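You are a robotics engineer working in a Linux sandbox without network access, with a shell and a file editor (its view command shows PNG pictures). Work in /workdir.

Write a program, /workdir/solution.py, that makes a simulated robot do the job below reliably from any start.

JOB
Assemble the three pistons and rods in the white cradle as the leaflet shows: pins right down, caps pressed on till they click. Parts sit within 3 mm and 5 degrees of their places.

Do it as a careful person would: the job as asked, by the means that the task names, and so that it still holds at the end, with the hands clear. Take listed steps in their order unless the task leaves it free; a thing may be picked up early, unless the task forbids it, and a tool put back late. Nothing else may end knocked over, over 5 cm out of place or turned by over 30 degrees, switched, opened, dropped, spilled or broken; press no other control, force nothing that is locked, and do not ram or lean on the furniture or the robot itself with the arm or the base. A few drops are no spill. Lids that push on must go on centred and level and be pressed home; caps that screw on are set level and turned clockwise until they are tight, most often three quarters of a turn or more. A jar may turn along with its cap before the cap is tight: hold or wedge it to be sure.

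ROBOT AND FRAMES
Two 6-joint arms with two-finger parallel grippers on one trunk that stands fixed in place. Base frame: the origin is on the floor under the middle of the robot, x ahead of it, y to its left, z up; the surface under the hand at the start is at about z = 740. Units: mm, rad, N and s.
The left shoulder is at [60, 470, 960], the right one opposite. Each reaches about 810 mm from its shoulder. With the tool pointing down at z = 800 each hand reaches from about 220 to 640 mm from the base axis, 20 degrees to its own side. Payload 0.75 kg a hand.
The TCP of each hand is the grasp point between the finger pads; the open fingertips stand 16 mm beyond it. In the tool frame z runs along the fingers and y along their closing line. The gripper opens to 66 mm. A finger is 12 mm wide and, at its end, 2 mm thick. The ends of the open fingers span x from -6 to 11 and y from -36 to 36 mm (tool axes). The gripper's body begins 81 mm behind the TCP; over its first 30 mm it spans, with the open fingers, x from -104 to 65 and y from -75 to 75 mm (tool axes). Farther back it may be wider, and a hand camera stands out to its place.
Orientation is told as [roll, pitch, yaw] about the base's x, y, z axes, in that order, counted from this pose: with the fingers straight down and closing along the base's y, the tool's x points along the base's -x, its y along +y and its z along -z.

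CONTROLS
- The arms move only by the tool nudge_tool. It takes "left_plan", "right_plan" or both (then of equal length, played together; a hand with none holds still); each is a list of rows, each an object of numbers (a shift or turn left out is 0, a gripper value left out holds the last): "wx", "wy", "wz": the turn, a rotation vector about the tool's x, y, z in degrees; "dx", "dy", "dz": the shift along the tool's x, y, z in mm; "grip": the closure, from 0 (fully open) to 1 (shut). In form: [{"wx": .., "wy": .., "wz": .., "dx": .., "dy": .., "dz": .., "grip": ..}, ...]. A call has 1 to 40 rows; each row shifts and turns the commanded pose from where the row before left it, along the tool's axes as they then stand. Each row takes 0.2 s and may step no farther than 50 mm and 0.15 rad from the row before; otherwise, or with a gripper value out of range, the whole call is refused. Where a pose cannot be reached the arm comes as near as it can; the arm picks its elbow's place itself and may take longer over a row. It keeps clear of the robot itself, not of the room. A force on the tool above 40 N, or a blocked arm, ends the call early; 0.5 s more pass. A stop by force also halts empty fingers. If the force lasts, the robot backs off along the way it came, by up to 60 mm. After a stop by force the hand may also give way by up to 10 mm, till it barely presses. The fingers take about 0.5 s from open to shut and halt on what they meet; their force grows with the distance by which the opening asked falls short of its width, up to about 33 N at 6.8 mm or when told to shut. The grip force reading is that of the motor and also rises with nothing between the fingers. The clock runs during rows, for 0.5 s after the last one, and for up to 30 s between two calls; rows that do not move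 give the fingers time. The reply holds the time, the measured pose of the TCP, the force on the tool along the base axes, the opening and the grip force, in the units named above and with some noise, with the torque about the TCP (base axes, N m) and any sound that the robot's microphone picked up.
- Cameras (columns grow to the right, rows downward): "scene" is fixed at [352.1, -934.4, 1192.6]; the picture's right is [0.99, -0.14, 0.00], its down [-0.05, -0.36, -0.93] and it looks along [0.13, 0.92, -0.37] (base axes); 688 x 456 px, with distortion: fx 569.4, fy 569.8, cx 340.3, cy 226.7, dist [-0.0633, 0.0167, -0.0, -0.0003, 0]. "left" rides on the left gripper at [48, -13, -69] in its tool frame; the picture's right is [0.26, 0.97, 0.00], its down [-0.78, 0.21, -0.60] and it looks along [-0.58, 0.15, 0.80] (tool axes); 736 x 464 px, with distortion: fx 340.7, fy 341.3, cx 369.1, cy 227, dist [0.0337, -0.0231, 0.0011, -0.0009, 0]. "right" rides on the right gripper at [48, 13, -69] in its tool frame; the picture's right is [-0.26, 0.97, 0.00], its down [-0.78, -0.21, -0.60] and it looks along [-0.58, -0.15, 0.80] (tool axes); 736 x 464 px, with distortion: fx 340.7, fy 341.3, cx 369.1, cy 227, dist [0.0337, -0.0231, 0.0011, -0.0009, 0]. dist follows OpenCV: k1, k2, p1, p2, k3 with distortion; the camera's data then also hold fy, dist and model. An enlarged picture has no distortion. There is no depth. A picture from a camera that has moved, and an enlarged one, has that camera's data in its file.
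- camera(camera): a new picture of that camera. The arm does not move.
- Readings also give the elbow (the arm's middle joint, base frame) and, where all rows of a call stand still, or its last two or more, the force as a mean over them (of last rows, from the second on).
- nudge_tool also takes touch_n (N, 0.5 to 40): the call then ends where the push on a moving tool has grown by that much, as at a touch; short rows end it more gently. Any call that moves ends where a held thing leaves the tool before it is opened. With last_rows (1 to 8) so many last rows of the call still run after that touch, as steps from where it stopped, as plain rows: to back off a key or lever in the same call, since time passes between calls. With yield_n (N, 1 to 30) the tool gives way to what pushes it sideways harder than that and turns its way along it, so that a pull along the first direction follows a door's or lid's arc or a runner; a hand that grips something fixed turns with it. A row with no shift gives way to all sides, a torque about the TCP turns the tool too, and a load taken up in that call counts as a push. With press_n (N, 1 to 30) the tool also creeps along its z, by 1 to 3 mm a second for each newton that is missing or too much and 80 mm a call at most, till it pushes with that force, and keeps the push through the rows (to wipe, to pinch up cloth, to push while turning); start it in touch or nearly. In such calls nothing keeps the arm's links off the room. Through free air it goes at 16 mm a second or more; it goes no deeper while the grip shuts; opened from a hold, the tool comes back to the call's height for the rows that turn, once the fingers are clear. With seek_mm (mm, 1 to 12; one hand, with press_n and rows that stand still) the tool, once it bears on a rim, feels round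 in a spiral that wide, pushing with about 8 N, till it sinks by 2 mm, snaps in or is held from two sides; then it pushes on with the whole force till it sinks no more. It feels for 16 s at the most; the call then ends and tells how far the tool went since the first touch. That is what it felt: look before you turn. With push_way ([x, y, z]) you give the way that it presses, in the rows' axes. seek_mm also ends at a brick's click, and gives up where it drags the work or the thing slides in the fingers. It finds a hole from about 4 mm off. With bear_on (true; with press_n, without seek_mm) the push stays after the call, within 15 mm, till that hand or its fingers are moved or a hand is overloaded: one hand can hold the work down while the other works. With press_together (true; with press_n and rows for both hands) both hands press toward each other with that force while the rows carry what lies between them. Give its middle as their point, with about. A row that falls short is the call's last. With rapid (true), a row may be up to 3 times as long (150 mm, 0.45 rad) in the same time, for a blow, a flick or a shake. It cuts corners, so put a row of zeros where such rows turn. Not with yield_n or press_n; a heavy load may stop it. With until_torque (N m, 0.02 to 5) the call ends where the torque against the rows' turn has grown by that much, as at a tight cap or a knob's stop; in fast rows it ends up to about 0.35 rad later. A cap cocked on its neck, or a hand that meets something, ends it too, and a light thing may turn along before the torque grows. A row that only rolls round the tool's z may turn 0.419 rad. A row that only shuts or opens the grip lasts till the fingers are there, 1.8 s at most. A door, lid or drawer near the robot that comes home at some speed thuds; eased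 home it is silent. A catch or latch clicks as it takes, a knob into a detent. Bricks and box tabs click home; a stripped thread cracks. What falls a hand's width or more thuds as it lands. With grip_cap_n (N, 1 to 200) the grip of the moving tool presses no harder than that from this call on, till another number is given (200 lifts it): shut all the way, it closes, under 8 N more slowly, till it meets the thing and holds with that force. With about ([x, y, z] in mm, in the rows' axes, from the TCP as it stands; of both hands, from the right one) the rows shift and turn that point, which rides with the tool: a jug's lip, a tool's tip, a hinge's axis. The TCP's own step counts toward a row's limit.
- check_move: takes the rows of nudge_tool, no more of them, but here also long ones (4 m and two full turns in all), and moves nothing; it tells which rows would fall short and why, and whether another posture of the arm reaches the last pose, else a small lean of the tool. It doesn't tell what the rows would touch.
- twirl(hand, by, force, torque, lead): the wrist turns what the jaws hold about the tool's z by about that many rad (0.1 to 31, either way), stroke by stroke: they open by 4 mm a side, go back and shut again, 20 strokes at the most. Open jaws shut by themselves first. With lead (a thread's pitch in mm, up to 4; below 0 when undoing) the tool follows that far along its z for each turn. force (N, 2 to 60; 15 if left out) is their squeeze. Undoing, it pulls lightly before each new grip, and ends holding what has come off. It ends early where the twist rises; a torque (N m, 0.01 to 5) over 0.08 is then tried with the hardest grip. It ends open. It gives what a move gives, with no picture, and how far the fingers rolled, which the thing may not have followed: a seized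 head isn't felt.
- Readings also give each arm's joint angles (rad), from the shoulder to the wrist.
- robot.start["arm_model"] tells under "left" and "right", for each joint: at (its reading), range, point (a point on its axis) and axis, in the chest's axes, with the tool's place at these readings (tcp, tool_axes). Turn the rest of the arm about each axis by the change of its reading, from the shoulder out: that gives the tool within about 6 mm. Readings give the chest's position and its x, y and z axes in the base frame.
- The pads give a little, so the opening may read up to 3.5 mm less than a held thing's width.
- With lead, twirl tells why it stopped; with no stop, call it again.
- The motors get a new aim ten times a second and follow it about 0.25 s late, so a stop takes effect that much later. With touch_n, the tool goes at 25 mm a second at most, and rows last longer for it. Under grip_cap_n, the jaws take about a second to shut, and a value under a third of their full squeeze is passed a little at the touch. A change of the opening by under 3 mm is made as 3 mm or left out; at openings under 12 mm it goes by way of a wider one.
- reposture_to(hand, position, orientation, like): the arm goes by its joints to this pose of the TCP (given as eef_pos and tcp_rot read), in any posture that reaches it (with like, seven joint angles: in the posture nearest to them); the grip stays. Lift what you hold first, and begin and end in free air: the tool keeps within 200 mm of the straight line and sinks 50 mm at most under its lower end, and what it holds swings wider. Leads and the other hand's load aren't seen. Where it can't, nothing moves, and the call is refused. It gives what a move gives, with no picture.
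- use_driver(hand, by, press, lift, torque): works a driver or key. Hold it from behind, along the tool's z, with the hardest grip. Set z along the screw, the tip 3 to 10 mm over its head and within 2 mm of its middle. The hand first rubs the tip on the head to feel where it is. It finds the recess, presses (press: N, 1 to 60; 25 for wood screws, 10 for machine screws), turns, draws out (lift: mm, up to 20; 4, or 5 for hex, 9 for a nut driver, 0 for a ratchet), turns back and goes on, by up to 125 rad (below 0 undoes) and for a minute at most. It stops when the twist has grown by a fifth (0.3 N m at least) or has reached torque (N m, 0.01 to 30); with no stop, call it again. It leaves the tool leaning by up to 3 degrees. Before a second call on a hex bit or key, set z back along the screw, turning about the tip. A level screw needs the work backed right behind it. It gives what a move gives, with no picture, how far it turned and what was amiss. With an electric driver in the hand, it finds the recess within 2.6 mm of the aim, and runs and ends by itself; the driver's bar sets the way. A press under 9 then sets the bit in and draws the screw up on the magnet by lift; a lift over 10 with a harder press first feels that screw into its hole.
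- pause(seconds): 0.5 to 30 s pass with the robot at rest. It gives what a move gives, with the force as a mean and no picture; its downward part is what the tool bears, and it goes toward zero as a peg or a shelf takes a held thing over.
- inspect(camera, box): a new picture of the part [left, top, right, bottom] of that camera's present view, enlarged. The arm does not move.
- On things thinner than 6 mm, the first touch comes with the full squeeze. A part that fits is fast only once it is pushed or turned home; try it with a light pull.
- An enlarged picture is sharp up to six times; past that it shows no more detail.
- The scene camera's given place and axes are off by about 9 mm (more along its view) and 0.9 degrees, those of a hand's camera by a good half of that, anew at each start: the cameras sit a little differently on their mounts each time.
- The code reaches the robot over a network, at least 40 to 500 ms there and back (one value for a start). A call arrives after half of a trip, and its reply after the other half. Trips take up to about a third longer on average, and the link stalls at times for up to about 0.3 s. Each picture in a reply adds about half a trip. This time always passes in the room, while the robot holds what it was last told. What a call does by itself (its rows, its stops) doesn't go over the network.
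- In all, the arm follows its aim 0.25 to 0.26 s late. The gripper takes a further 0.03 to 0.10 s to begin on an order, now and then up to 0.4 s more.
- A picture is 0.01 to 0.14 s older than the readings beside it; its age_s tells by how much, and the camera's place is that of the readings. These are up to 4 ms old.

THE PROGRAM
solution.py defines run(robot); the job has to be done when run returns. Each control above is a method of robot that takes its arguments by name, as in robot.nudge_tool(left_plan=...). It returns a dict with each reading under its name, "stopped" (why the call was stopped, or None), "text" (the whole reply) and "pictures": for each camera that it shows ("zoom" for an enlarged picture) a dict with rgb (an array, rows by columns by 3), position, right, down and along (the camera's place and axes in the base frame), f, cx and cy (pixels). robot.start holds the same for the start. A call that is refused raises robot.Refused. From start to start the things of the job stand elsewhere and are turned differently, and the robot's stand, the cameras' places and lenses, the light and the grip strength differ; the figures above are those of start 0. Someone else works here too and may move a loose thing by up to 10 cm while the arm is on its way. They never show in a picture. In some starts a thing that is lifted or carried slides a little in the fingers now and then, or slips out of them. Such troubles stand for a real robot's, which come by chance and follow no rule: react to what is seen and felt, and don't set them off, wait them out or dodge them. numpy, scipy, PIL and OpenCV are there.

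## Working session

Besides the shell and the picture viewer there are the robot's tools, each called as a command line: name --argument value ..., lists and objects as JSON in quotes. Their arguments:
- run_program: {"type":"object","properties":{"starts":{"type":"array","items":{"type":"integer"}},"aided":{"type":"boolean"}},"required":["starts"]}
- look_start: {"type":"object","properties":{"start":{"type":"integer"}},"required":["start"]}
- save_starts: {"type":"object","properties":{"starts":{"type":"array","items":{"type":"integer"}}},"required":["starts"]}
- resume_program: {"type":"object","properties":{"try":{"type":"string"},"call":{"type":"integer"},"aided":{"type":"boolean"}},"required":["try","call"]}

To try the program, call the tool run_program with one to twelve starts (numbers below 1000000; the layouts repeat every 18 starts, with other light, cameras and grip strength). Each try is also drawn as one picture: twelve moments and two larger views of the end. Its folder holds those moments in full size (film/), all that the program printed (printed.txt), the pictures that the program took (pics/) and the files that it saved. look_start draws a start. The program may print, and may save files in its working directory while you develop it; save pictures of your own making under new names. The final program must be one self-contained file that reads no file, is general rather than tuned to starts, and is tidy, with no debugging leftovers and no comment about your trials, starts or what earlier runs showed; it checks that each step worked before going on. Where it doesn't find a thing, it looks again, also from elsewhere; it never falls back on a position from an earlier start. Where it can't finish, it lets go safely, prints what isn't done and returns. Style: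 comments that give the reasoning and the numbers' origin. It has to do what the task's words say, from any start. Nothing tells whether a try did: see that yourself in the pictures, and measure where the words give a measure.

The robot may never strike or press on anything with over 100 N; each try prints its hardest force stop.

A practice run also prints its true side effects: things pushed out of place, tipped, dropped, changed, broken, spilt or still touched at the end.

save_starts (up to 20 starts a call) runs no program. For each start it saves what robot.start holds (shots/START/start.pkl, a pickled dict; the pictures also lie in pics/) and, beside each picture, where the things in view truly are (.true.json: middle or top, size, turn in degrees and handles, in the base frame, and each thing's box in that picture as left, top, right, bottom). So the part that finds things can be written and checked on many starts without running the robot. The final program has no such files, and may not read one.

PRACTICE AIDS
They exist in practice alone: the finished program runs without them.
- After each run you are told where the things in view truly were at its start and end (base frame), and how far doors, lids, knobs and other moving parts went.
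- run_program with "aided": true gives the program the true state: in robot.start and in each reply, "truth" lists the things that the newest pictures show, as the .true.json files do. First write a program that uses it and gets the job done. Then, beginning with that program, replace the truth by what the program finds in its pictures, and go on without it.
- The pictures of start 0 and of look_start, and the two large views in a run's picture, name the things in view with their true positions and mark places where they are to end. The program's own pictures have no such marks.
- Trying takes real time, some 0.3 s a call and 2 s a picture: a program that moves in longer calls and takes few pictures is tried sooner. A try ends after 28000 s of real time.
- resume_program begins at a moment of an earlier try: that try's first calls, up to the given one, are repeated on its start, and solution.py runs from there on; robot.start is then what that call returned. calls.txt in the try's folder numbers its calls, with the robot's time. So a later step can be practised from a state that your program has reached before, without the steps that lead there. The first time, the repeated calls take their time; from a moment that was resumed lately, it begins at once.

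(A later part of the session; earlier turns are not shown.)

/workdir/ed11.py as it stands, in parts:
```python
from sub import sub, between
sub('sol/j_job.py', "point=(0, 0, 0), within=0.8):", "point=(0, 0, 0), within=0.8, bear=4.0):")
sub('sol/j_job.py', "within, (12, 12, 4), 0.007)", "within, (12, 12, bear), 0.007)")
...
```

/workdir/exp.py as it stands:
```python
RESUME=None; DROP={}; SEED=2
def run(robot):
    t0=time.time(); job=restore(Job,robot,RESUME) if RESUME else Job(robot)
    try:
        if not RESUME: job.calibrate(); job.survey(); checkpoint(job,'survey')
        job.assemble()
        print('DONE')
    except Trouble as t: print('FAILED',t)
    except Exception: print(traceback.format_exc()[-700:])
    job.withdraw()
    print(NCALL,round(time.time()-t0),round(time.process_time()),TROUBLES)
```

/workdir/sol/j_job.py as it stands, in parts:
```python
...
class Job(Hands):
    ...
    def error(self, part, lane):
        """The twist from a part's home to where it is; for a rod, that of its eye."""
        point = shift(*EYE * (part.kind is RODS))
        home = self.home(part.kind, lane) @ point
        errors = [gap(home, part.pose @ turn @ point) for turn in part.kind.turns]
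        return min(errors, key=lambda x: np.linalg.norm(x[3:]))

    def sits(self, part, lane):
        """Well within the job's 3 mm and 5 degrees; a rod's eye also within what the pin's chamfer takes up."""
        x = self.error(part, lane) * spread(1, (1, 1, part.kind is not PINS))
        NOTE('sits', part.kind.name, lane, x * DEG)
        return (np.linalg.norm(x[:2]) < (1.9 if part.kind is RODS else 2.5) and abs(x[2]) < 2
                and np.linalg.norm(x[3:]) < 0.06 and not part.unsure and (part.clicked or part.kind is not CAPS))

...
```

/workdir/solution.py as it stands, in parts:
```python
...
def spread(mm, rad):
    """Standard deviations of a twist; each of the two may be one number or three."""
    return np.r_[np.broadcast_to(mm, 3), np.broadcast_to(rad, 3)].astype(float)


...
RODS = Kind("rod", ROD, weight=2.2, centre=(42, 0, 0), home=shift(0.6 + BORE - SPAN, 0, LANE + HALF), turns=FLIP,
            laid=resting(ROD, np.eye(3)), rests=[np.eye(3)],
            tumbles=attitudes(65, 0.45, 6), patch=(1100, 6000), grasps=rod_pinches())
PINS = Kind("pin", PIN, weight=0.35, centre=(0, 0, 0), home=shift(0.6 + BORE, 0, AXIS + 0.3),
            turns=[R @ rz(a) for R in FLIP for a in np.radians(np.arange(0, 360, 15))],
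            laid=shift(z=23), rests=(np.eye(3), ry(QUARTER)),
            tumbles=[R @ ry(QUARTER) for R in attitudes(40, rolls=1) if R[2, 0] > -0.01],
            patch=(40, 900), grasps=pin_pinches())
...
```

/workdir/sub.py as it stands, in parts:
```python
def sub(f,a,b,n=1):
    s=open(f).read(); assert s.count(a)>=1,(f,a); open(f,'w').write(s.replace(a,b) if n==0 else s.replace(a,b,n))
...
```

```bash
cd /workdir && cat sol/i_hands.py sol/g_kinds.py sol/z_run.py
```

```text
# ---------------------------------------------------------------------------------------------- taking and putting down

def span(width):
    """The opening with which the fingers come and go."""
    return min(66.0, width + 20)


def stand_off(T):
    """Back from a grasp to where the part shows clear of the fingers, and these pass over it."""
    return shift(z=max(0, 38 + 60 * T[2, 2])) @ T @ shift(z=-60)


class Hands(Eyes):
    """Chooses grasps and moves parts about. A part often needs both arms, as neither reaches the whole table."""

    def lane(self, lane):
        return self.cradle.pose @ shift(y=lane * PITCH)

    def marks(self, arm, part, at, grasps):
        """From 0 to 1, for each like-looking turn of a part at a pose and for each grasp.

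        They are 0 below 0.2 rad to spare at the joints, there or on the way in and out, and nearly full from 0.45 rad
        and with 4 mm of room round the hand. A pose in which the hand has missed the part counts for less, so that
        the next attempt has another view and grip.
        """
        holds, widths, _ = (np.array(column) for column in zip(*grasps))
        tools = (at @ part.kind.turns[:, None] @ holds).reshape(-1, 4, 4)
        passing = np.minimum(arm.ease(shift(z=35) @ tools), arm.ease(tools @ shift(z=-60)))
        ease = np.minimum(arm.ease(tools), passing + 0.05) * (tools[:, 2, 2] < -0.2)
        marks = (ease > 0.2) * (0.92 * np.minimum(ease / 0.45, 1) + 0.1 * np.minimum(ease, 0.8))
        for T in part.missed:
            marks *= 1 - 0.3 * (np.linalg.norm((tools - T)[:, :3] * (100, 100, 100, 0.5), axis=(1, 2)) < 40)
        # Where a part seems to lie below the table, the arm's reckoning is off by that much, and so is the table.
        tools = shift(z=max(0, TABLE - apply(at, part.model.skin)[:, 2].min())) @ tools
        for width in set(widths):
            skin, those = arm.hand(span(width))[1].skin, (marks > 0) & (np.resize(widths, len(marks)) == width)
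            if those.any():
                room = np.minimum(self.clearance(tools[those], skin, self.things(but=part), 4),
                                  self.clearance(tools[those], skin[skin[:, 2] < -110] - (0, 0, 60), [TRUNK], 4))
                marks[those] *= np.maximum(room, 0) / 4
        return marks.reshape(-1, len(grasps))

    def best_turn(self, arm, part, at, G, width):
        """Marks for one grasp on a part at a pose, and the like-looking pose that gets them."""
        marks = self.marks(arm, part, at, [(G, width, 0)])
        return marks.max(), at @ part.kind.turns[marks.argmax()]

    def stops(self, part, all_ways=False):
        """Free places within reach of both arms: the near end of the middle lane, and the table before the cradle.

        To turn a part over, it may be set down in all ways, in the middle of the table or nearer to where it is.
        """
        def free(T):
            return self.clearance(shift(z=15) @ T, part.model.skin, [b for b in self.parts if b is not part]) > 14

        rest, radius = part.kind.rests[0], part.model.radius
        lane = self.cradle.pose @ shift(-158 + part.model.middle[0] - part.model.skin[:, 0].min(), 0, LANE)
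        sites = [self.cradle.pose @ shift(x - radius, y) for x in (-190, -250) for y in (0, 70, -70, 200, -200)]
        sites = [T for T in sites if free(T @ rest)]
        if not all_ways:
            return [T @ rest for T in [lane] * int(free(lane @ rest)) + sites][:2]
        sites = sites[:1] + sorted(sites[1:], key=lambda T: abs(T[1, 3] - 250 * np.sign(part.middle[1])))[:1]
        return [T @ pose(rz(a)) @ rest for T in sites for rest in part.kind.rests for a in np.arange(8) * np.pi / 4]

    def plan(self, part, goals, stops):
        """The first leg of the best way to one of some goals (pose, cost), as (worth, arm, grasp, pose to bring it to).

        A way's worth is the product of its grasps' marks at both their ends; each stop on it costs a third.
        """
        grasps = part.kind.grasps
        poses = [T for T, _ in goals] + [T for T in stops if distance(T, part.pose) > 15]
        marks = np.array([[self.marks(arm, part, T, grasps).max(0) for arm in self.arms] for T in [part.pose, *poses]])
        here, there = marks[0], marks[1:]
        legs = there * [1 - cost for _, _, cost in grasps]
        worth = np.array([1.0 - cost for _, cost in goals] + [0] * (len(poses) - len(goals)))
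        for _ in range(4):
            holding = (legs * worth[:, None, None]).max(0)
            worth[len(goals):] = (there * holding).max((1, 2))[len(goals):] * 2 / 3
        ways = here * legs * worth[:, None, None]
        n, a, g = np.unravel_index(ways.argmax(), ways.shape)
        return ways.max(), self.arms[a], grasps[g], poses[n]

    def grip(self, arm, part, grasp):
        """Looks at a part from close by and grips it."""
        G, width, _ = grasp
        part.pose = self.best_turn(arm, part, part.pose, G, width)[1]
        part.missed.append(part.pose @ G)
        self.travel(arm, stand_off(part.pose @ G))
        if not self.look(arm, part, ASKEW if part.askew else lying(part.pose, 5, 3, 0.015, 0.06), 6.0):
            self.lose(part)
            raise Trouble(f"the {part.kind.name} is not where it was")
        part.pose = min(part.pose @ part.kind.turns, key=lambda T: distance(stand_off(T @ G), arm.tool))
        if self.best_turn(arm, part, part.pose, G, width)[0] <= 0:
            raise Trouble(f"the {part.kind.name} needs another grasp")
        if abs(arm.opening - span(width)) > 3:
            arm.open_to(span(width))
        # Beside a piston or cap the open fingers have 4 to 5 mm of room, and a finger that bears on a cap flips it.
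        left = arm.descend(part.pose @ G, within=1.0, plumb=13)
        NOTE('at grasp', left, gap(part.pose @ G, arm.tool) * DEG)
        if np.linalg.norm(left) > 5:
            raise Trouble(f"the fingers did not get round the {part.kind.name}")
        arm.open_to(0)
        NOTE('shut', arm.opening, gap(part.pose @ G, arm.tool) * DEG)
        # The pads give by up to 3.5 mm.
        if not width - 4.5 < arm.opening < width + 2.5:
            arm.open_to(span(width))
            raise Trouble(f"the fingers did not close on the {part.kind.name} as they should")
        part.missed.pop()
        # The fingers centre the part along their closing line; in the other ways it stays where it lay.
        arm.load, arm.hold = part, shift(*gap(arm.tool, part.pose @ G)[:3] * (1, 0, 1)) @ inv(G)

    def take(self, arm, part, grasp):
        """Grips a part, lifts it and sees how it sits in the fingers."""
        self.grip(arm, part, grasp)
        arm.glide(shift(z=35) @ arm.tool, 8)
        self.check_hold(arm, 3.0)

    def check_hold(self, arm, reach=2.0, beside=()):
        """Measures the part in the fingers, where it may have slid, along with the cradle and parts beside it."""
        part = arm.load
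        if not self.look(arm, part, spread(reach, 0.03 * reach), reach, beside):
            raise Trouble(f"the {part.kind.name} has slid in the fingers")
        NOTE('hold', pp(inv(arm.hold)))

    def bring(self, arm, site, above, beside=()):
        """Carries the load to a height above a site, and looks. A site is a function that gives a pose, as a look
        may mend what it rests on. Gives such a function again, for the like-looking pose that suits the hand."""
        marks, at = self.best_turn(arm, arm.load, site(), inv(arm.hold), arm.opening)
        if marks <= 0:
            raise Trouble(f"the {arm.load.kind.name} sits too badly in the fingers")
        turn = inv(site()) @ at
        self.travel(arm, shift(z=above) @ site() @ turn @ inv(arm.hold))
        self.check_hold(arm, beside=beside)
        return lambda: site() @ turn

    def lower(self, arm, at, sink=0.7, plumb=0):
        """Lowers the load on to what will bear it."""
        arm.descend(shift(z=-sink) @ at @ inv(arm.hold), apply(arm.hold, arm.load.kind.centre), 1.0, 5.0, plumb)
        NOTE('lowered', gap(at, arm.load.pose) * DEG)

    def let_go(self, arm):
        """Opens the fingers without a push on them, and backs off."""
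        arm.relax()
        arm.load.askew, arm.load = False, None
        arm.open_to(span(arm.opening))
        arm.glide(stand_off(arm.tool), 15)

    def set_down(self, arm, at):
        """Leaves the load at a pose, and sees how it has come to lie."""
        part = arm.load
        at = self.bring(arm, lambda: at, 25)()
        self.lower(arm, at)
        self.let_go(arm)
        part.pose = at
        if not self.look(arm, part, lying(at, 3, 1, 0.03, 0.05)):
            self.lose(part)

    def free_hand(self, arm):
        """After trouble: empties a hand, or finds what has fallen from it."""
        part = arm.load
        if part and arm.opening < 5:
            arm.load = None
            arm.glide(shift(z=30) @ arm.tool)
            arm.open_to(66)
            self.lose(part)
        elif part:
            # Only what has something right under it may be let go where it is.
            if self.clearance(part.pose, part.model.skin, self.things(but=part)) > 2:
                for all_ways in (False, True):
                    marks, at = max((self.best_turn(arm, part, T, inv(arm.hold), arm.opening)
                                     for T in self.stops(part, all_ways)), key=lambda b: b[0])
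                    if marks > 0:
                        break
                self.travel(arm, shift(z=30) @ at @ inv(arm.hold))
                self.lower(arm, at)
            self.let_go(arm)
            if not self.look(arm, part, ASKEW):
                self.lose(part)

# ----------------------------------------------------------------------------------------------- the four kinds of part

FLIP = [np.eye(3), rx(np.pi)]
QUARTER = np.pi / 2


def pinches(width, cost, point, depth, step=5, roll=0.0):
    """Grasps from all round a closing line that runs along y, or is rolled from it about x.

    A grasp is the tool's pose in the part's axes, the width between the fingers and a cost. The fingers' ends go
    past the point by depth: as they toe in, they hold a round thing only if they reach beyond its widest line.
    """
    for angle in np.radians(np.arange(-180, 180, step)):
        yield pose(rx(roll) @ lean(0, angle), point) @ shift(-TIP[0], 0, depth - TIP[2]), width, cost


def piston_pinches():
    """Across the skirt or the crown, with the camera on either side; the nearer the centre of mass, the better."""
    for spin, x, roll, depth in itertools.product((0, np.pi), (6, 16, 30, 43), (-0.26, -0.13, 0, 0.13, 0.26), (7, 4)):
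        cost = abs(x - 34) / 200 + abs(roll) / 3 + (7 - depth) / 40
        for G, width, _ in pinches(58, cost, (x, 0, 0), depth, 4, roll):
            yield G @ pose(rz(spin)), width, cost
    for roll in np.radians(np.arange(0, 360, 15)):      # only the crown is round all the way
        if abs(np.sin(roll)) > 0.3:
            yield from pinches(58, 0.25, (42, 0, 0), 5, 10, roll)


def pin_pinches():
    """By the upper end. A pin that has rolled up against something can only be taken between its two ends."""
    for depth, cost in ((5, 0), (1.5, 0.2)):
        yield from (grasp for grasp in pinches(15, cost, (0, 0, 13), depth) if grasp[0][2, 2] < -0.3)
    for roll in (0, -0.25, 0.25):
        yield next(pinches(38, 0.3 + abs(roll), (0, 0, 0), 2, roll=QUARTER + roll))


def rod_pinches():
    """As near to a rod's centre of mass as the fingers' lean lets them come without meeting the big end."""
    big_end, fingers = Body(Model(half_bearing(13.4)), np.eye(4)), Model(finger_solids(19)).skin
    for x in (41, 47, 55):
        for G, width, cost in pinches(19, (x - 41) / 70, (x, 0, 0), 2):
            if big_end.distance(apply(G, fingers)).min() > -1:
                yield G, width, cost + 0.15 * abs(G[0, 2])
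    yield from pinches(55, 0.7, (7, 0, 0), 0, 10)       # across the big end, where the shank can't be got at


def cap_pinches():
    """Between its two ends, high enough to clear the lanes' lips. One that stands on an end is taken by its faces."""
    yield from pinches(55, 0, (-6, 0, 0), -2)
    for point in laid(arc(20, 120, 240, 5), 2, 0):
        yield from pinches(2 * HALF, 0.3, point, 4, 10, QUARTER)


class Kind:
    """weight (N) and centre of mass; home: its pose in its lane's axes; turns: those that leave it looking the same;
    laid: its pose over the table as it is laid out; rests: how it may lie on a level top, first as it is set down;
    tumbles: how it may lie after a fall; patch: the least and the most bare metal that it shows (mm2); grasps: see
    pinches."""

    def __init__(self, name, model, weight, centre, home, turns, laid, rests, tumbles, patch, grasps):
        self.name, self.model, self.weight, self.centre, self.home = name, model, weight, centre, home
        self.turns, self.rests = np.array([pose(R) for R in turns]), [resting(model, R) for R in rests]
        self.laid, self.tumbles, self.patch, self.grasps = laid, tumbles, patch, list(grasps)


class Part(Body):
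    """askew: it lies in no known way; unsure: it isn't known which of a piston's flats has the clip; missed: tool
    poses at which work on it went wrong; lane and place (in the cradle's axes): where it has been seen to sit."""

    def __init__(self, kind, at, askew=False):
        super().__init__(kind.model, at)
        self.kind, self.askew, self.unsure, self.missed = kind, askew, False, []
        self.lane, self.place, self.presses, self.clicked = None, None, 0, False


def resting(model, R):
    """The model turned so, its middle over the origin and its lowest point on z = 0."""
    T = pose(R) @ shift(*-model.middle)
    return shift(z=-apply(T, model.tris.reshape(-1, 3))[:, 2].min()) @ T


def attitudes(radius, steepest=1.0, rolls=9):
    """Turns that take a part's x axis all ways and roll it through a half turn, in steps of 10 mm at its ends."""
    step = 10 / radius
    rises = [a for a in np.linspace(-QUARTER, QUARTER, 2 * round(QUARTER / step) + 1) if abs(np.sin(a)) <= steepest]
    return [rz(a) @ ry(rise) @ rx(roll) for rise in rises
            for a in np.linspace(0, 2 * np.pi, int(2 * np.pi * np.cos(rise) / step) + 1, endpoint=False)
            for roll in np.arange(rolls) * np.pi / rolls]


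# On a level top a piston tips back from its crown on to the edge of its skirt.
TIPPED = ry(-np.arctan2(29 - FLAT, 35))

PISTONS = Kind("piston", PISTON, weight=2.3, centre=(31, 0, 0), home=shift(0.6, 0, AXIS), turns=[np.eye(3)],
               laid=shift(-26, 0, AXIS + 1), rests=(TIPPED, TIPPED @ FLIP[1], ry(QUARTER), ry(-QUARTER)),
               tumbles=attitudes(32), patch=(900, 6000), grasps=piston_pinches())
RODS = Kind("rod", ROD, weight=2.2, centre=(42, 0, 0), home=shift(0.6 + BORE - SPAN, 0, LANE + HALF), turns=FLIP,
            laid=resting(ROD, np.eye(3)), rests=[np.eye(3)],
            tumbles=attitudes(65, 0.45, 6), patch=(1100, 6000), grasps=rod_pinches())
PINS = Kind("pin", PIN, weight=0.35, centre=(0, 0, 0), home=shift(0.6 + BORE, 0, AXIS + 0.3),
            turns=[R @ rz(a) for R in FLIP for a in np.radians(np.arange(0, 360, 15))],
            laid=shift(z=23), rests=(np.eye(3), ry(QUARTER)),
            tumbles=[R @ ry(QUARTER) for R in attitudes(40, rolls=1) if R[2, 0] > -0.01],
            patch=(40, 900), grasps=pin_pinches())
CAPS = Kind("cap", CAP, weight=0.45, centre=(-10, 0, 0), home=RODS.home, turns=FLIP,
            laid=resting(CAP, np.eye(3)), rests=(np.eye(3), ry(QUARTER), ry(-QUARTER)),
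            tumbles=attitudes(30), patch=(350, 1900), grasps=cap_pinches())
KINDS = PISTONS, RODS, PINS, CAPS




def run(robot):
    job = Job(robot)
    try:
        job.calibrate()
        job.survey()
        job.assemble()
    except Trouble as trouble:
        print(f"Stopped: {trouble}.")
    finally:
        job.withdraw()
    undone = [f"{('right', 'middle', 'left')[lane + 1]} {kind.name}" for kind, lane in job.to_do()]
    print(f"Not done: {', '.join(undone)}." if undone else "All twelve parts were seen to sit, and each cap clicked.")
```

```bash
cd /workdir && python3 - <<'E'
from sub import *
sub('sol/j_job.py','''        x = self.error(part, lane) * spread(1, (1, 1, part.kind is not PINS))
''','''        x = self.error(part, lane) * spread(1, (1, 1, part.kind is not PINS))
        if part.kind is RODS:       # the crown stops its eye 1 mm past its place, so a little more is the look's error
            x[0] -= np.clip(x[0] - 1, 0, 1)
''')
E
./mk.sh dev.py exp.py && grep -n "crown stops" solution.py; cat sub.py; cat lg.sh; cat pushes.py
```

```text
1739:        if part.kind is RODS:       # the crown stops its eye 1 mm past its place, so a little more is the look's error
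def sub(f,a,b,n=1):
    s=open(f).read(); assert s.count(a)>=1,(f,a); open(f,'w').write(s.replace(a,b) if n==0 else s.replace(a,b,n))
def between(f,a,b,new):
    s=open(f).read(); i=s.index(a); j=s.index(b,i) if b else len(s); open(f,'w').write(s[:i]+new+s[j:])
#!/bin/bash
# lg.sh RUN FROM TO [pattern to leave out]
awk -v a=$2 -v b=$3 '{n=substr($1,2)+0; if(n>=a&&n<=b) print}' /workdir/runs/$1/log.txt | grep -v "${4:- rec \|look cradle\|checkp}" | sed 's/ sd .*//; s/  */ /g' | cut -c1-${W:-170}
import re,glob,sys,numpy as np
for f in sorted(sum((glob.glob(f'runs/{p}*/log.txt') for p in sys.argv[1:]),[])):
    L=open(f).read().split('\n')
    for i,l in enumerate(L):
        if ' pointer ' in l:
            pre=[x for x in L[:i] if 'sits piston' in x][-1]; out=[]
            for x in L[i+1:]:
                if 'sits piston' in x or 'hunt' in x: out.append(re.sub(' +',' ',x)[19:60]); break
                if 'creep' in x:
                    g=re.findall(r'\[([^\]]*)\]',x); left=np.array(g[2].split(),float); ah=np.array(g[3].split(),float)
                    out.append('%.0f/%.0f(%.0f)'%(left[0],left[2],np.hypot(*ah[:2])))
            print(f[5:17],l.split()[3][0],re.sub(' +',' ',pre)[16:45],'|',' '.join(out[3:]))
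```

run_program --starts '[140,141,142,143,144,145]'

```text
start 140: the program ran to its end; ended at 1134 s after 949 calls; force stops 0; side effects: none; picture: runs/048_start140/film.png
truly, at the start (base frame, mm): piston middle [583.0, 379.0, 779.0], turned -85.0 degrees; connecting rod middle [632.0, -219.0, 748.0], turned -97.0 degrees; gudgeon pin middle [455.0, 306.0, 763.0], turned -85.0 degrees; piston middle [590.0, 290.0, 779.0], turned -85.0 degrees; connecting rod middle [676.0, -319.0, 748.0], turned -86.0 degrees; gudgeon pin middle [459.0, 259.0, 763.0], turned -85.0 degrees; piston middle [598.0, 200.0, 779.0], turned -85.0 degrees; connecting rod middle [656.0, -439.0, 748.0], turned -78.0 degrees; gudgeon pin middle [463.0, 211.0, 763.0], turned -85.0 degrees; big-end cap middle [383.0, -195.0, 748.0], turned -83.0 degrees; big-end cap middle [424.0, -272.0, 748.0], turned -101.0 degrees; big-end cap middle [503.0, -342.0, 748.0], turned -53.0 degrees
truly, at the end (base frame, mm): piston middle [644.0, -97.0, 779.0], turned -85.0 degrees; connecting rod middle [568.0, 77.0, 778.0], turned -85.0 degrees; gudgeon pin middle [633.0, -7.0, 780.0], turned -161.0 degrees; piston middle [629.0, 82.0, 779.0], turned -85.0 degrees; connecting rod middle [583.0, -102.0, 779.0], turned -86.0 degrees; gudgeon pin middle [640.0, -97.0, 780.0], turned 171.0 degrees; piston middle [636.0, -7.0, 779.0], turned -85.0 degrees; connecting rod middle [575.0, -12.0, 779.0], turned -85.0 degrees; gudgeon pin middle [625.0, 82.0, 780.0], turned -117.0 degrees; big-end cap middle [509.0, 71.0, 779.0], turned -85.0 degrees; big-end cap middle [524.0, -106.0, 779.0], turned -86.0 degrees; big-end cap middle [517.0, -16.0, 779.0], turned -85.0 degrees
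DONE
[949] 1488 54 ['338 the fingers did not close on the rod as ', '345 the rod is not where it was']

start 141: the program ran to its end; ended at 1163 s after 951 calls; force stops 0; side effects: none; picture: runs/048_start141/film.png
truly, at the start (base frame, mm): piston middle [585.0, 372.0, 779.0], turned -87.0 degrees; connecting rod middle [609.0, -229.0, 748.0], turned -96.0 degrees; gudgeon pin middle [454.0, 303.0, 763.0], turned -87.0 degrees; piston middle [590.0, 282.0, 779.0], turned -87.0 degrees; connecting rod middle [593.0, -315.0, 748.0], turned -87.0 degrees; gudgeon pin middle [457.0, 255.0, 763.0], turned -87.0 degrees; piston middle [595.0, 192.0, 779.0], turned -87.0 degrees; connecting rod middle [628.0, -399.0, 748.0], turned -89.0 degrees; gudgeon pin middle [460.0, 207.0, 763.0], turned -87.0 degrees; big-end cap middle [495.0, -245.0, 748.0], turned -89.0 degrees; big-end cap middle [415.0, -222.0, 748.0], turned -101.0 degrees; big-end cap middle [429.0, -345.0, 748.0], turned -93.0 degrees
truly, at the end (base frame, mm): piston middle [632.0, -105.0, 779.0], turned -87.0 degrees; connecting rod middle [561.0, 70.0, 779.0], turned -86.0 degrees; gudgeon pin middle [624.0, -17.0, 780.0], turned -53.0 degrees; piston middle [622.0, 74.0, 779.0], turned -87.0 degrees; connecting rod middle [571.0, -109.0, 778.0], turned -87.0 degrees; gudgeon pin middle [629.0, -105.0, 780.0], turned 172.0 degrees; piston middle [627.0, -17.0, 779.0], turned -87.0 degrees; connecting rod middle [566.0, -20.0, 779.0], turned -88.0 degrees; gudgeon pin middle [619.0, 74.0, 780.0], turned 13.0 degrees; big-end cap middle [512.0, -112.0, 779.0], turned -87.0 degrees; big-end cap middle [502.0, 66.0, 779.0], turned -86.0 degrees; big-end cap middle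 [507.0, -22.0, 779.0], turned -88.0 degrees
DONE
[951] 1508 45 ['672 the held thing left the tool; the comman']

start 142: the program ran to its end; ended at 1501 s after 995 calls; force stops 0; side effects: none; picture: runs/048_start142/film.png
truly, at the start (base frame, mm): piston middle [618.0, 362.0, 779.0], turned -90.0 degrees; connecting rod middle [669.0, -225.0, 748.0], turned -82.0 degrees; gudgeon pin middle [485.0, 298.0, 763.0], turned -90.0 degrees; piston middle [619.0, 272.0, 779.0], turned -90.0 degrees; connecting rod middle [593.0, -320.0, 748.0], turned -90.0 degrees; gudgeon pin middle [485.0, 250.0, 763.0], turned -90.0 degrees; piston middle [620.0, 182.0, 779.0], turned -90.0 degrees; connecting rod middle [638.0, -424.0, 748.0], turned -95.0 degrees; gudgeon pin middle [486.0, 202.0, 763.0], turned -90.0 degrees; big-end cap middle [343.0, -102.0, 748.0], turned -122.0 degrees; big-end cap middle [402.0, -197.0, 748.0], turned -113.0 degrees; big-end cap middle [477.0, -424.0, 748.0], turned -107.0 degrees
truly, at the end (base frame, mm): piston middle [643.0, -117.0, 779.0], turned -90.0 degrees; connecting rod middle [581.0, 62.0, 778.0], turned -89.0 degrees; gudgeon pin middle [639.0, -27.0, 780.0], turned -168.0 degrees; piston middle [642.0, 62.0, 779.0], turned -90.0 degrees; connecting rod middle [582.0, -118.0, 778.0], turned -90.0 degrees; gudgeon pin middle [639.0, -117.0, 780.0], turned -84.0 degrees; piston middle [642.0, -27.0, 779.0], turned -90.0 degrees; connecting rod middle [581.0, -28.0, 778.0], turned -89.0 degrees; gudgeon pin middle [638.0, 62.0, 780.0], turned 13.0 degrees; big-end cap middle [522.0, 60.0, 779.0], turned -89.0 degrees; big-end cap middle [523.0, -118.0, 779.0], turned -90.0 degrees; big-end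 cap middle [522.0, -28.0, 779.0], turned -89.0 degrees
DONE
[995] 1781 56 ['274 the held thing left the tool; the comman', '579 the held thing left the tool; the comman']

start 143: the program ran to its end; ended at 1292 s after 1089 calls; force stops 0; side effects: none; picture: runs/048_start143/film.png
truly, at the start (base frame, mm): piston middle [608.0, 348.0, 779.0], turned -90.0 degrees; connecting rod middle [641.0, -241.0, 748.0], turned -71.0 degrees; gudgeon pin middle [474.0, 287.0, 763.0], turned -90.0 degrees; piston middle [608.0, 258.0, 779.0], turned -90.0 degrees; connecting rod middle [594.0, -349.0, 748.0], turned -84.0 degrees; gudgeon pin middle [474.0, 239.0, 763.0], turned -90.0 degrees; piston middle [608.0, 168.0, 779.0], turned -90.0 degrees; connecting rod middle [692.0, -456.0, 748.0], turned -79.0 degrees; gudgeon pin middle [474.0, 191.0, 763.0], turned -90.0 degrees; big-end cap middle [388.0, -219.0, 748.0], turned -63.0 degrees; big-end cap middle [462.0, -297.0, 748.0], turned -117.0 degrees; big-end cap middle [387.0, -373.0, 748.0], turned -81.0 degrees
truly, at the end (base frame, mm): piston middle [629.0, -131.0, 779.0], turned -90.0 degrees; connecting rod middle [568.0, 47.0, 778.0], turned -90.0 degrees; gudgeon pin middle [625.0, -42.0, 780.0], turned -169.0 degrees; piston middle [629.0, 47.0, 779.0], turned -90.0 degrees; connecting rod middle [568.0, -131.0, 778.0], turned -90.0 degrees; gudgeon pin middle [625.0, -131.0, 780.0], turned -34.0 degrees; piston middle [629.0, -42.0, 779.0], turned -90.0 degrees; connecting rod middle [568.0, -41.0, 778.0], turned -91.0 degrees; gudgeon pin middle [625.0, 47.0, 780.0], turned -135.0 degrees; big-end cap middle [509.0, 48.0, 779.0], turned -90.0 degrees; big-end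 cap middle [509.0, -130.0, 779.0], turned -90.0 degrees; big-end cap middle [509.0, -40.0, 779.0], turned -91.0 degrees
DONE
[1089] 1614 54 ['113 the held thing left the tool; the comman', '456 the held thing left the tool; the comman']

start 144: the program ran to its end; ended at 1194 s after 880 calls; force stops 0; side effects: none; picture: runs/048_start144/film.png
truly, at the start (base frame, mm): piston middle [571.0, 422.0, 779.0], turned -83.0 degrees; connecting rod middle [641.0, -169.0, 748.0], turned -83.0 degrees; gudgeon pin middle [445.0, 344.0, 763.0], turned -83.0 degrees; piston middle [582.0, 332.0, 779.0], turned -83.0 degrees; connecting rod middle [696.0, -252.0, 748.0], turned -97.0 degrees; gudgeon pin middle [451.0, 296.0, 763.0], turned -83.0 degrees; piston middle [593.0, 243.0, 779.0], turned -83.0 degrees; connecting rod middle [640.0, -374.0, 748.0], turned -62.0 degrees; gudgeon pin middle [457.0, 249.0, 763.0], turned -83.0 degrees; big-end cap middle [388.0, -166.0, 748.0], turned -94.0 degrees; big-end cap middle [579.0, -249.0, 748.0], turned -90.0 degrees; big-end cap middle [518.0, -374.0, 748.0], turned -107.0 degrees
truly, at the end (base frame, mm): piston middle [650.0, -53.0, 779.0], turned -83.0 degrees; connecting rod middle [567.0, 118.0, 778.0], turned -83.0 degrees; gudgeon pin middle [635.0, 36.0, 780.0], turned 21.0 degrees; piston middle [628.0, 126.0, 779.0], turned -83.0 degrees; connecting rod middle [589.0, -59.0, 778.0], turned -84.0 degrees; gudgeon pin middle [646.0, -54.0, 780.0], turned 163.0 degrees; piston middle [639.0, 36.0, 779.0], turned -83.0 degrees; connecting rod middle [578.0, 30.0, 779.0], turned -83.0 degrees; gudgeon pin middle [624.0, 126.0, 780.0], turned 41.0 degrees; big-end cap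 middle [509.0, 111.0, 779.0], turned -83.0 degrees; big-end cap middle [530.0, -66.0, 779.0], turned -84.0 degrees; big-end cap middle [520.0, 23.0, 779.0], turned -83.0 degrees
DONE
[880] 1487 40 []

start 145: the program ran to its end; ended at 1373 s after 997 calls; force stops 0; side effects: none; picture: runs/048_start145/film.png
truly, at the start (base frame, mm): piston middle [609.0, 351.0, 779.0], turned -89.0 degrees; connecting rod middle [645.0, -235.0, 748.0], turned -85.0 degrees; gudgeon pin middle [476.0, 285.0, 763.0], turned -89.0 degrees; piston middle [611.0, 261.0, 779.0], turned -89.0 degrees; connecting rod middle [597.0, -333.0, 748.0], turned -97.0 degrees; gudgeon pin middle [478.0, 237.0, 763.0], turned -89.0 degrees; piston middle [613.0, 171.0, 779.0], turned -89.0 degrees; connecting rod middle [584.0, -414.0, 748.0], turned -89.0 degrees; gudgeon pin middle [479.0, 189.0, 763.0], turned -89.0 degrees; big-end cap middle [453.0, -233.0, 748.0], turned -110.0 degrees; big-end cap middle [529.0, -245.0, 748.0], turned -100.0 degrees; big-end cap middle [374.0, -412.0, 748.0], turned -72.0 degrees
truly, at the end (base frame, mm): piston middle [642.0, -129.0, 779.0], turned -89.0 degrees; connecting rod middle [576.0, 49.0, 779.0], turned -88.0 degrees; gudgeon pin middle [636.0, -39.0, 780.0], turned 12.0 degrees; piston middle [637.0, 51.0, 779.0], turned -89.0 degrees; connecting rod middle [581.0, -129.0, 778.0], turned -89.0 degrees; gudgeon pin middle [638.0, -128.0, 780.0], turned 35.0 degrees; piston middle [640.0, -39.0, 779.0], turned -89.0 degrees; connecting rod middle [579.0, -40.0, 778.0], turned -89.0 degrees; gudgeon pin middle [634.0, 51.0, 780.0], turned -145.0 degrees; big-end cap middle [517.0, 47.0, 779.0], turned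 -88.0 degrees; big-end cap middle [522.0, -131.0, 779.0], turned -89.0 degrees; big-end cap middle [519.0, -41.0, 779.0], turned -89.0 degrees
DONE
[997] 1698 58 ['170 the piston sits too badly in the fingers', '324 the rod is not where it was']
```

```bash
cd /workdir && python3 pushes.py 048; for r in 048_start141 048_start142 048_start143; do echo $r; grep -n "TROUBLE" runs/$r/log.txt | cut -c1-250; done
```

```text
048_start140 r n 0 [-10.95 0.47 11.39 0.09 1 | 9/-3(3) 6/-3(3) 3/-0(3) 0/2(0) -2/2(3) 0/2(3) -0/2(3) 0/-1(2)  [ 0.82 0.88 -0.02 0.12 -0.27 -0.09]
048_start141 r n 0 [-10.09 -1.65 11.19 -0.08 | 9/-3(2) 8/-3(4) 4/-3(4) -0/5(1) -1/2(3) -0/1(3) 0/-2(2) -0/-1(3)  [ 0.46 -0.95 -0.06 0.02 -0.93 0.31]
048_start142 r n 0 [-11.45 -0.22 11.35 -0.2  | 0/-1(3) 11/-3(3) 8/-3(4) 6/-2(5) 2/2(2) -1/2(2) -1/3(3) 0/3(3) -0/-0(2)  [-0.19 0.22 -0.05 0.17 -0.12 0.48]
048_start142 l n 1 [-26.36 -0.41 12.45 0.06  | 27/-5(3) 25/-4(3) 22/-5(3) 19/-4(4) 16/-4(5) 14/-3(4) 10/-2(3) 8/-2(4) 6/-2(5) 3/-2(5) -0/3(2) 0/4(4) -1/4(3) -0/4(3) -1/-1(2)  [-0.35 1.04 -0.23 -0.1 -0.92 0.07]
048_start143 r n 0 [-10.52 0.76 10.78 0.11 0 | -0/-1(1) 10/-3(1) 8/-3(3) 6/-3(4) 4/-3(6) 3/-2(7) -2/3(1) -2/3(2) -2/3(3) -1/4(4) -0/4(5) 0/-0(4)  [-1. 0.21 0.18 0.12 0.23 0.15]
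048_start143 l n 1 [-9.36 -2.84 12.37 -0.12  | 9/-3(2) 7/-4(3) 5/-4(5) 4/-3(6) 3/-3(8) 0/-3(7) -0/-8(8)  [-0.43 0.75 -0.07 -1.7 -0.54 -0.18]
048_start144 l n 0 [-19.2 -1.7 12.44 -0.13 3 | 17/-4(1) 15/-4(2) 12/-4(1) 9/-3(2) 8/-3(5) 5/-3(7) 3/-2(8) 0/1(4) 0/4(2) -0/4(1) -0/4(1) -0/-1(1)  [-0.68 -0.66 -0.21 0.18 -1.75 0.1 ]
048_start145 r n 0 [-10.5 0.54 11.22 -0.12 1 | 11/-3(1) 9/-3(3) 7/-3(5) 4/-3(5) 1/-1(5) -0/3(1) 0/5(1) 0/2(1) 0/-2(1) 0/-0(1)  [ 0.27 0.12 -0. -0.1 -0.9 -0.17]
048_start145 l n 1 [-10.25 -0.34 11. 0.47 0. | 11/-2(2) 9/-3(3) 6/-3(4) 3/-2(5) -1/4(0) -1/1(1) -0/1(1) 1/-1(0)  [ 0.72 -0.53 0.19 0.08 -1.17 0.16]
048_start141
662:[672] TROUBLE the right arm was stopped: stopped in row 20 (right hand): the held thing left the tool; the commanded pose is now the measured one
048_start142
241:[274] TROUBLE the right arm was stopped: stopped in row 8 (right hand): the held thing left the tool; the commanded pose is now the measured one
595:[579] TROUBLE the left arm was stopped: stopped in row 8 (left hand): the held thing left the tool; the commanded pose is now the measured one
048_start143
84:[113] TROUBLE the right arm was stopped: stopped in row 8 (right hand): the held thing left the tool; the commanded pose is now the measured one
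505:[456] TROUBLE the right arm was stopped: stopped in row 9 (right hand): the held thing left the tool; the commanded pose is now the measured one
```

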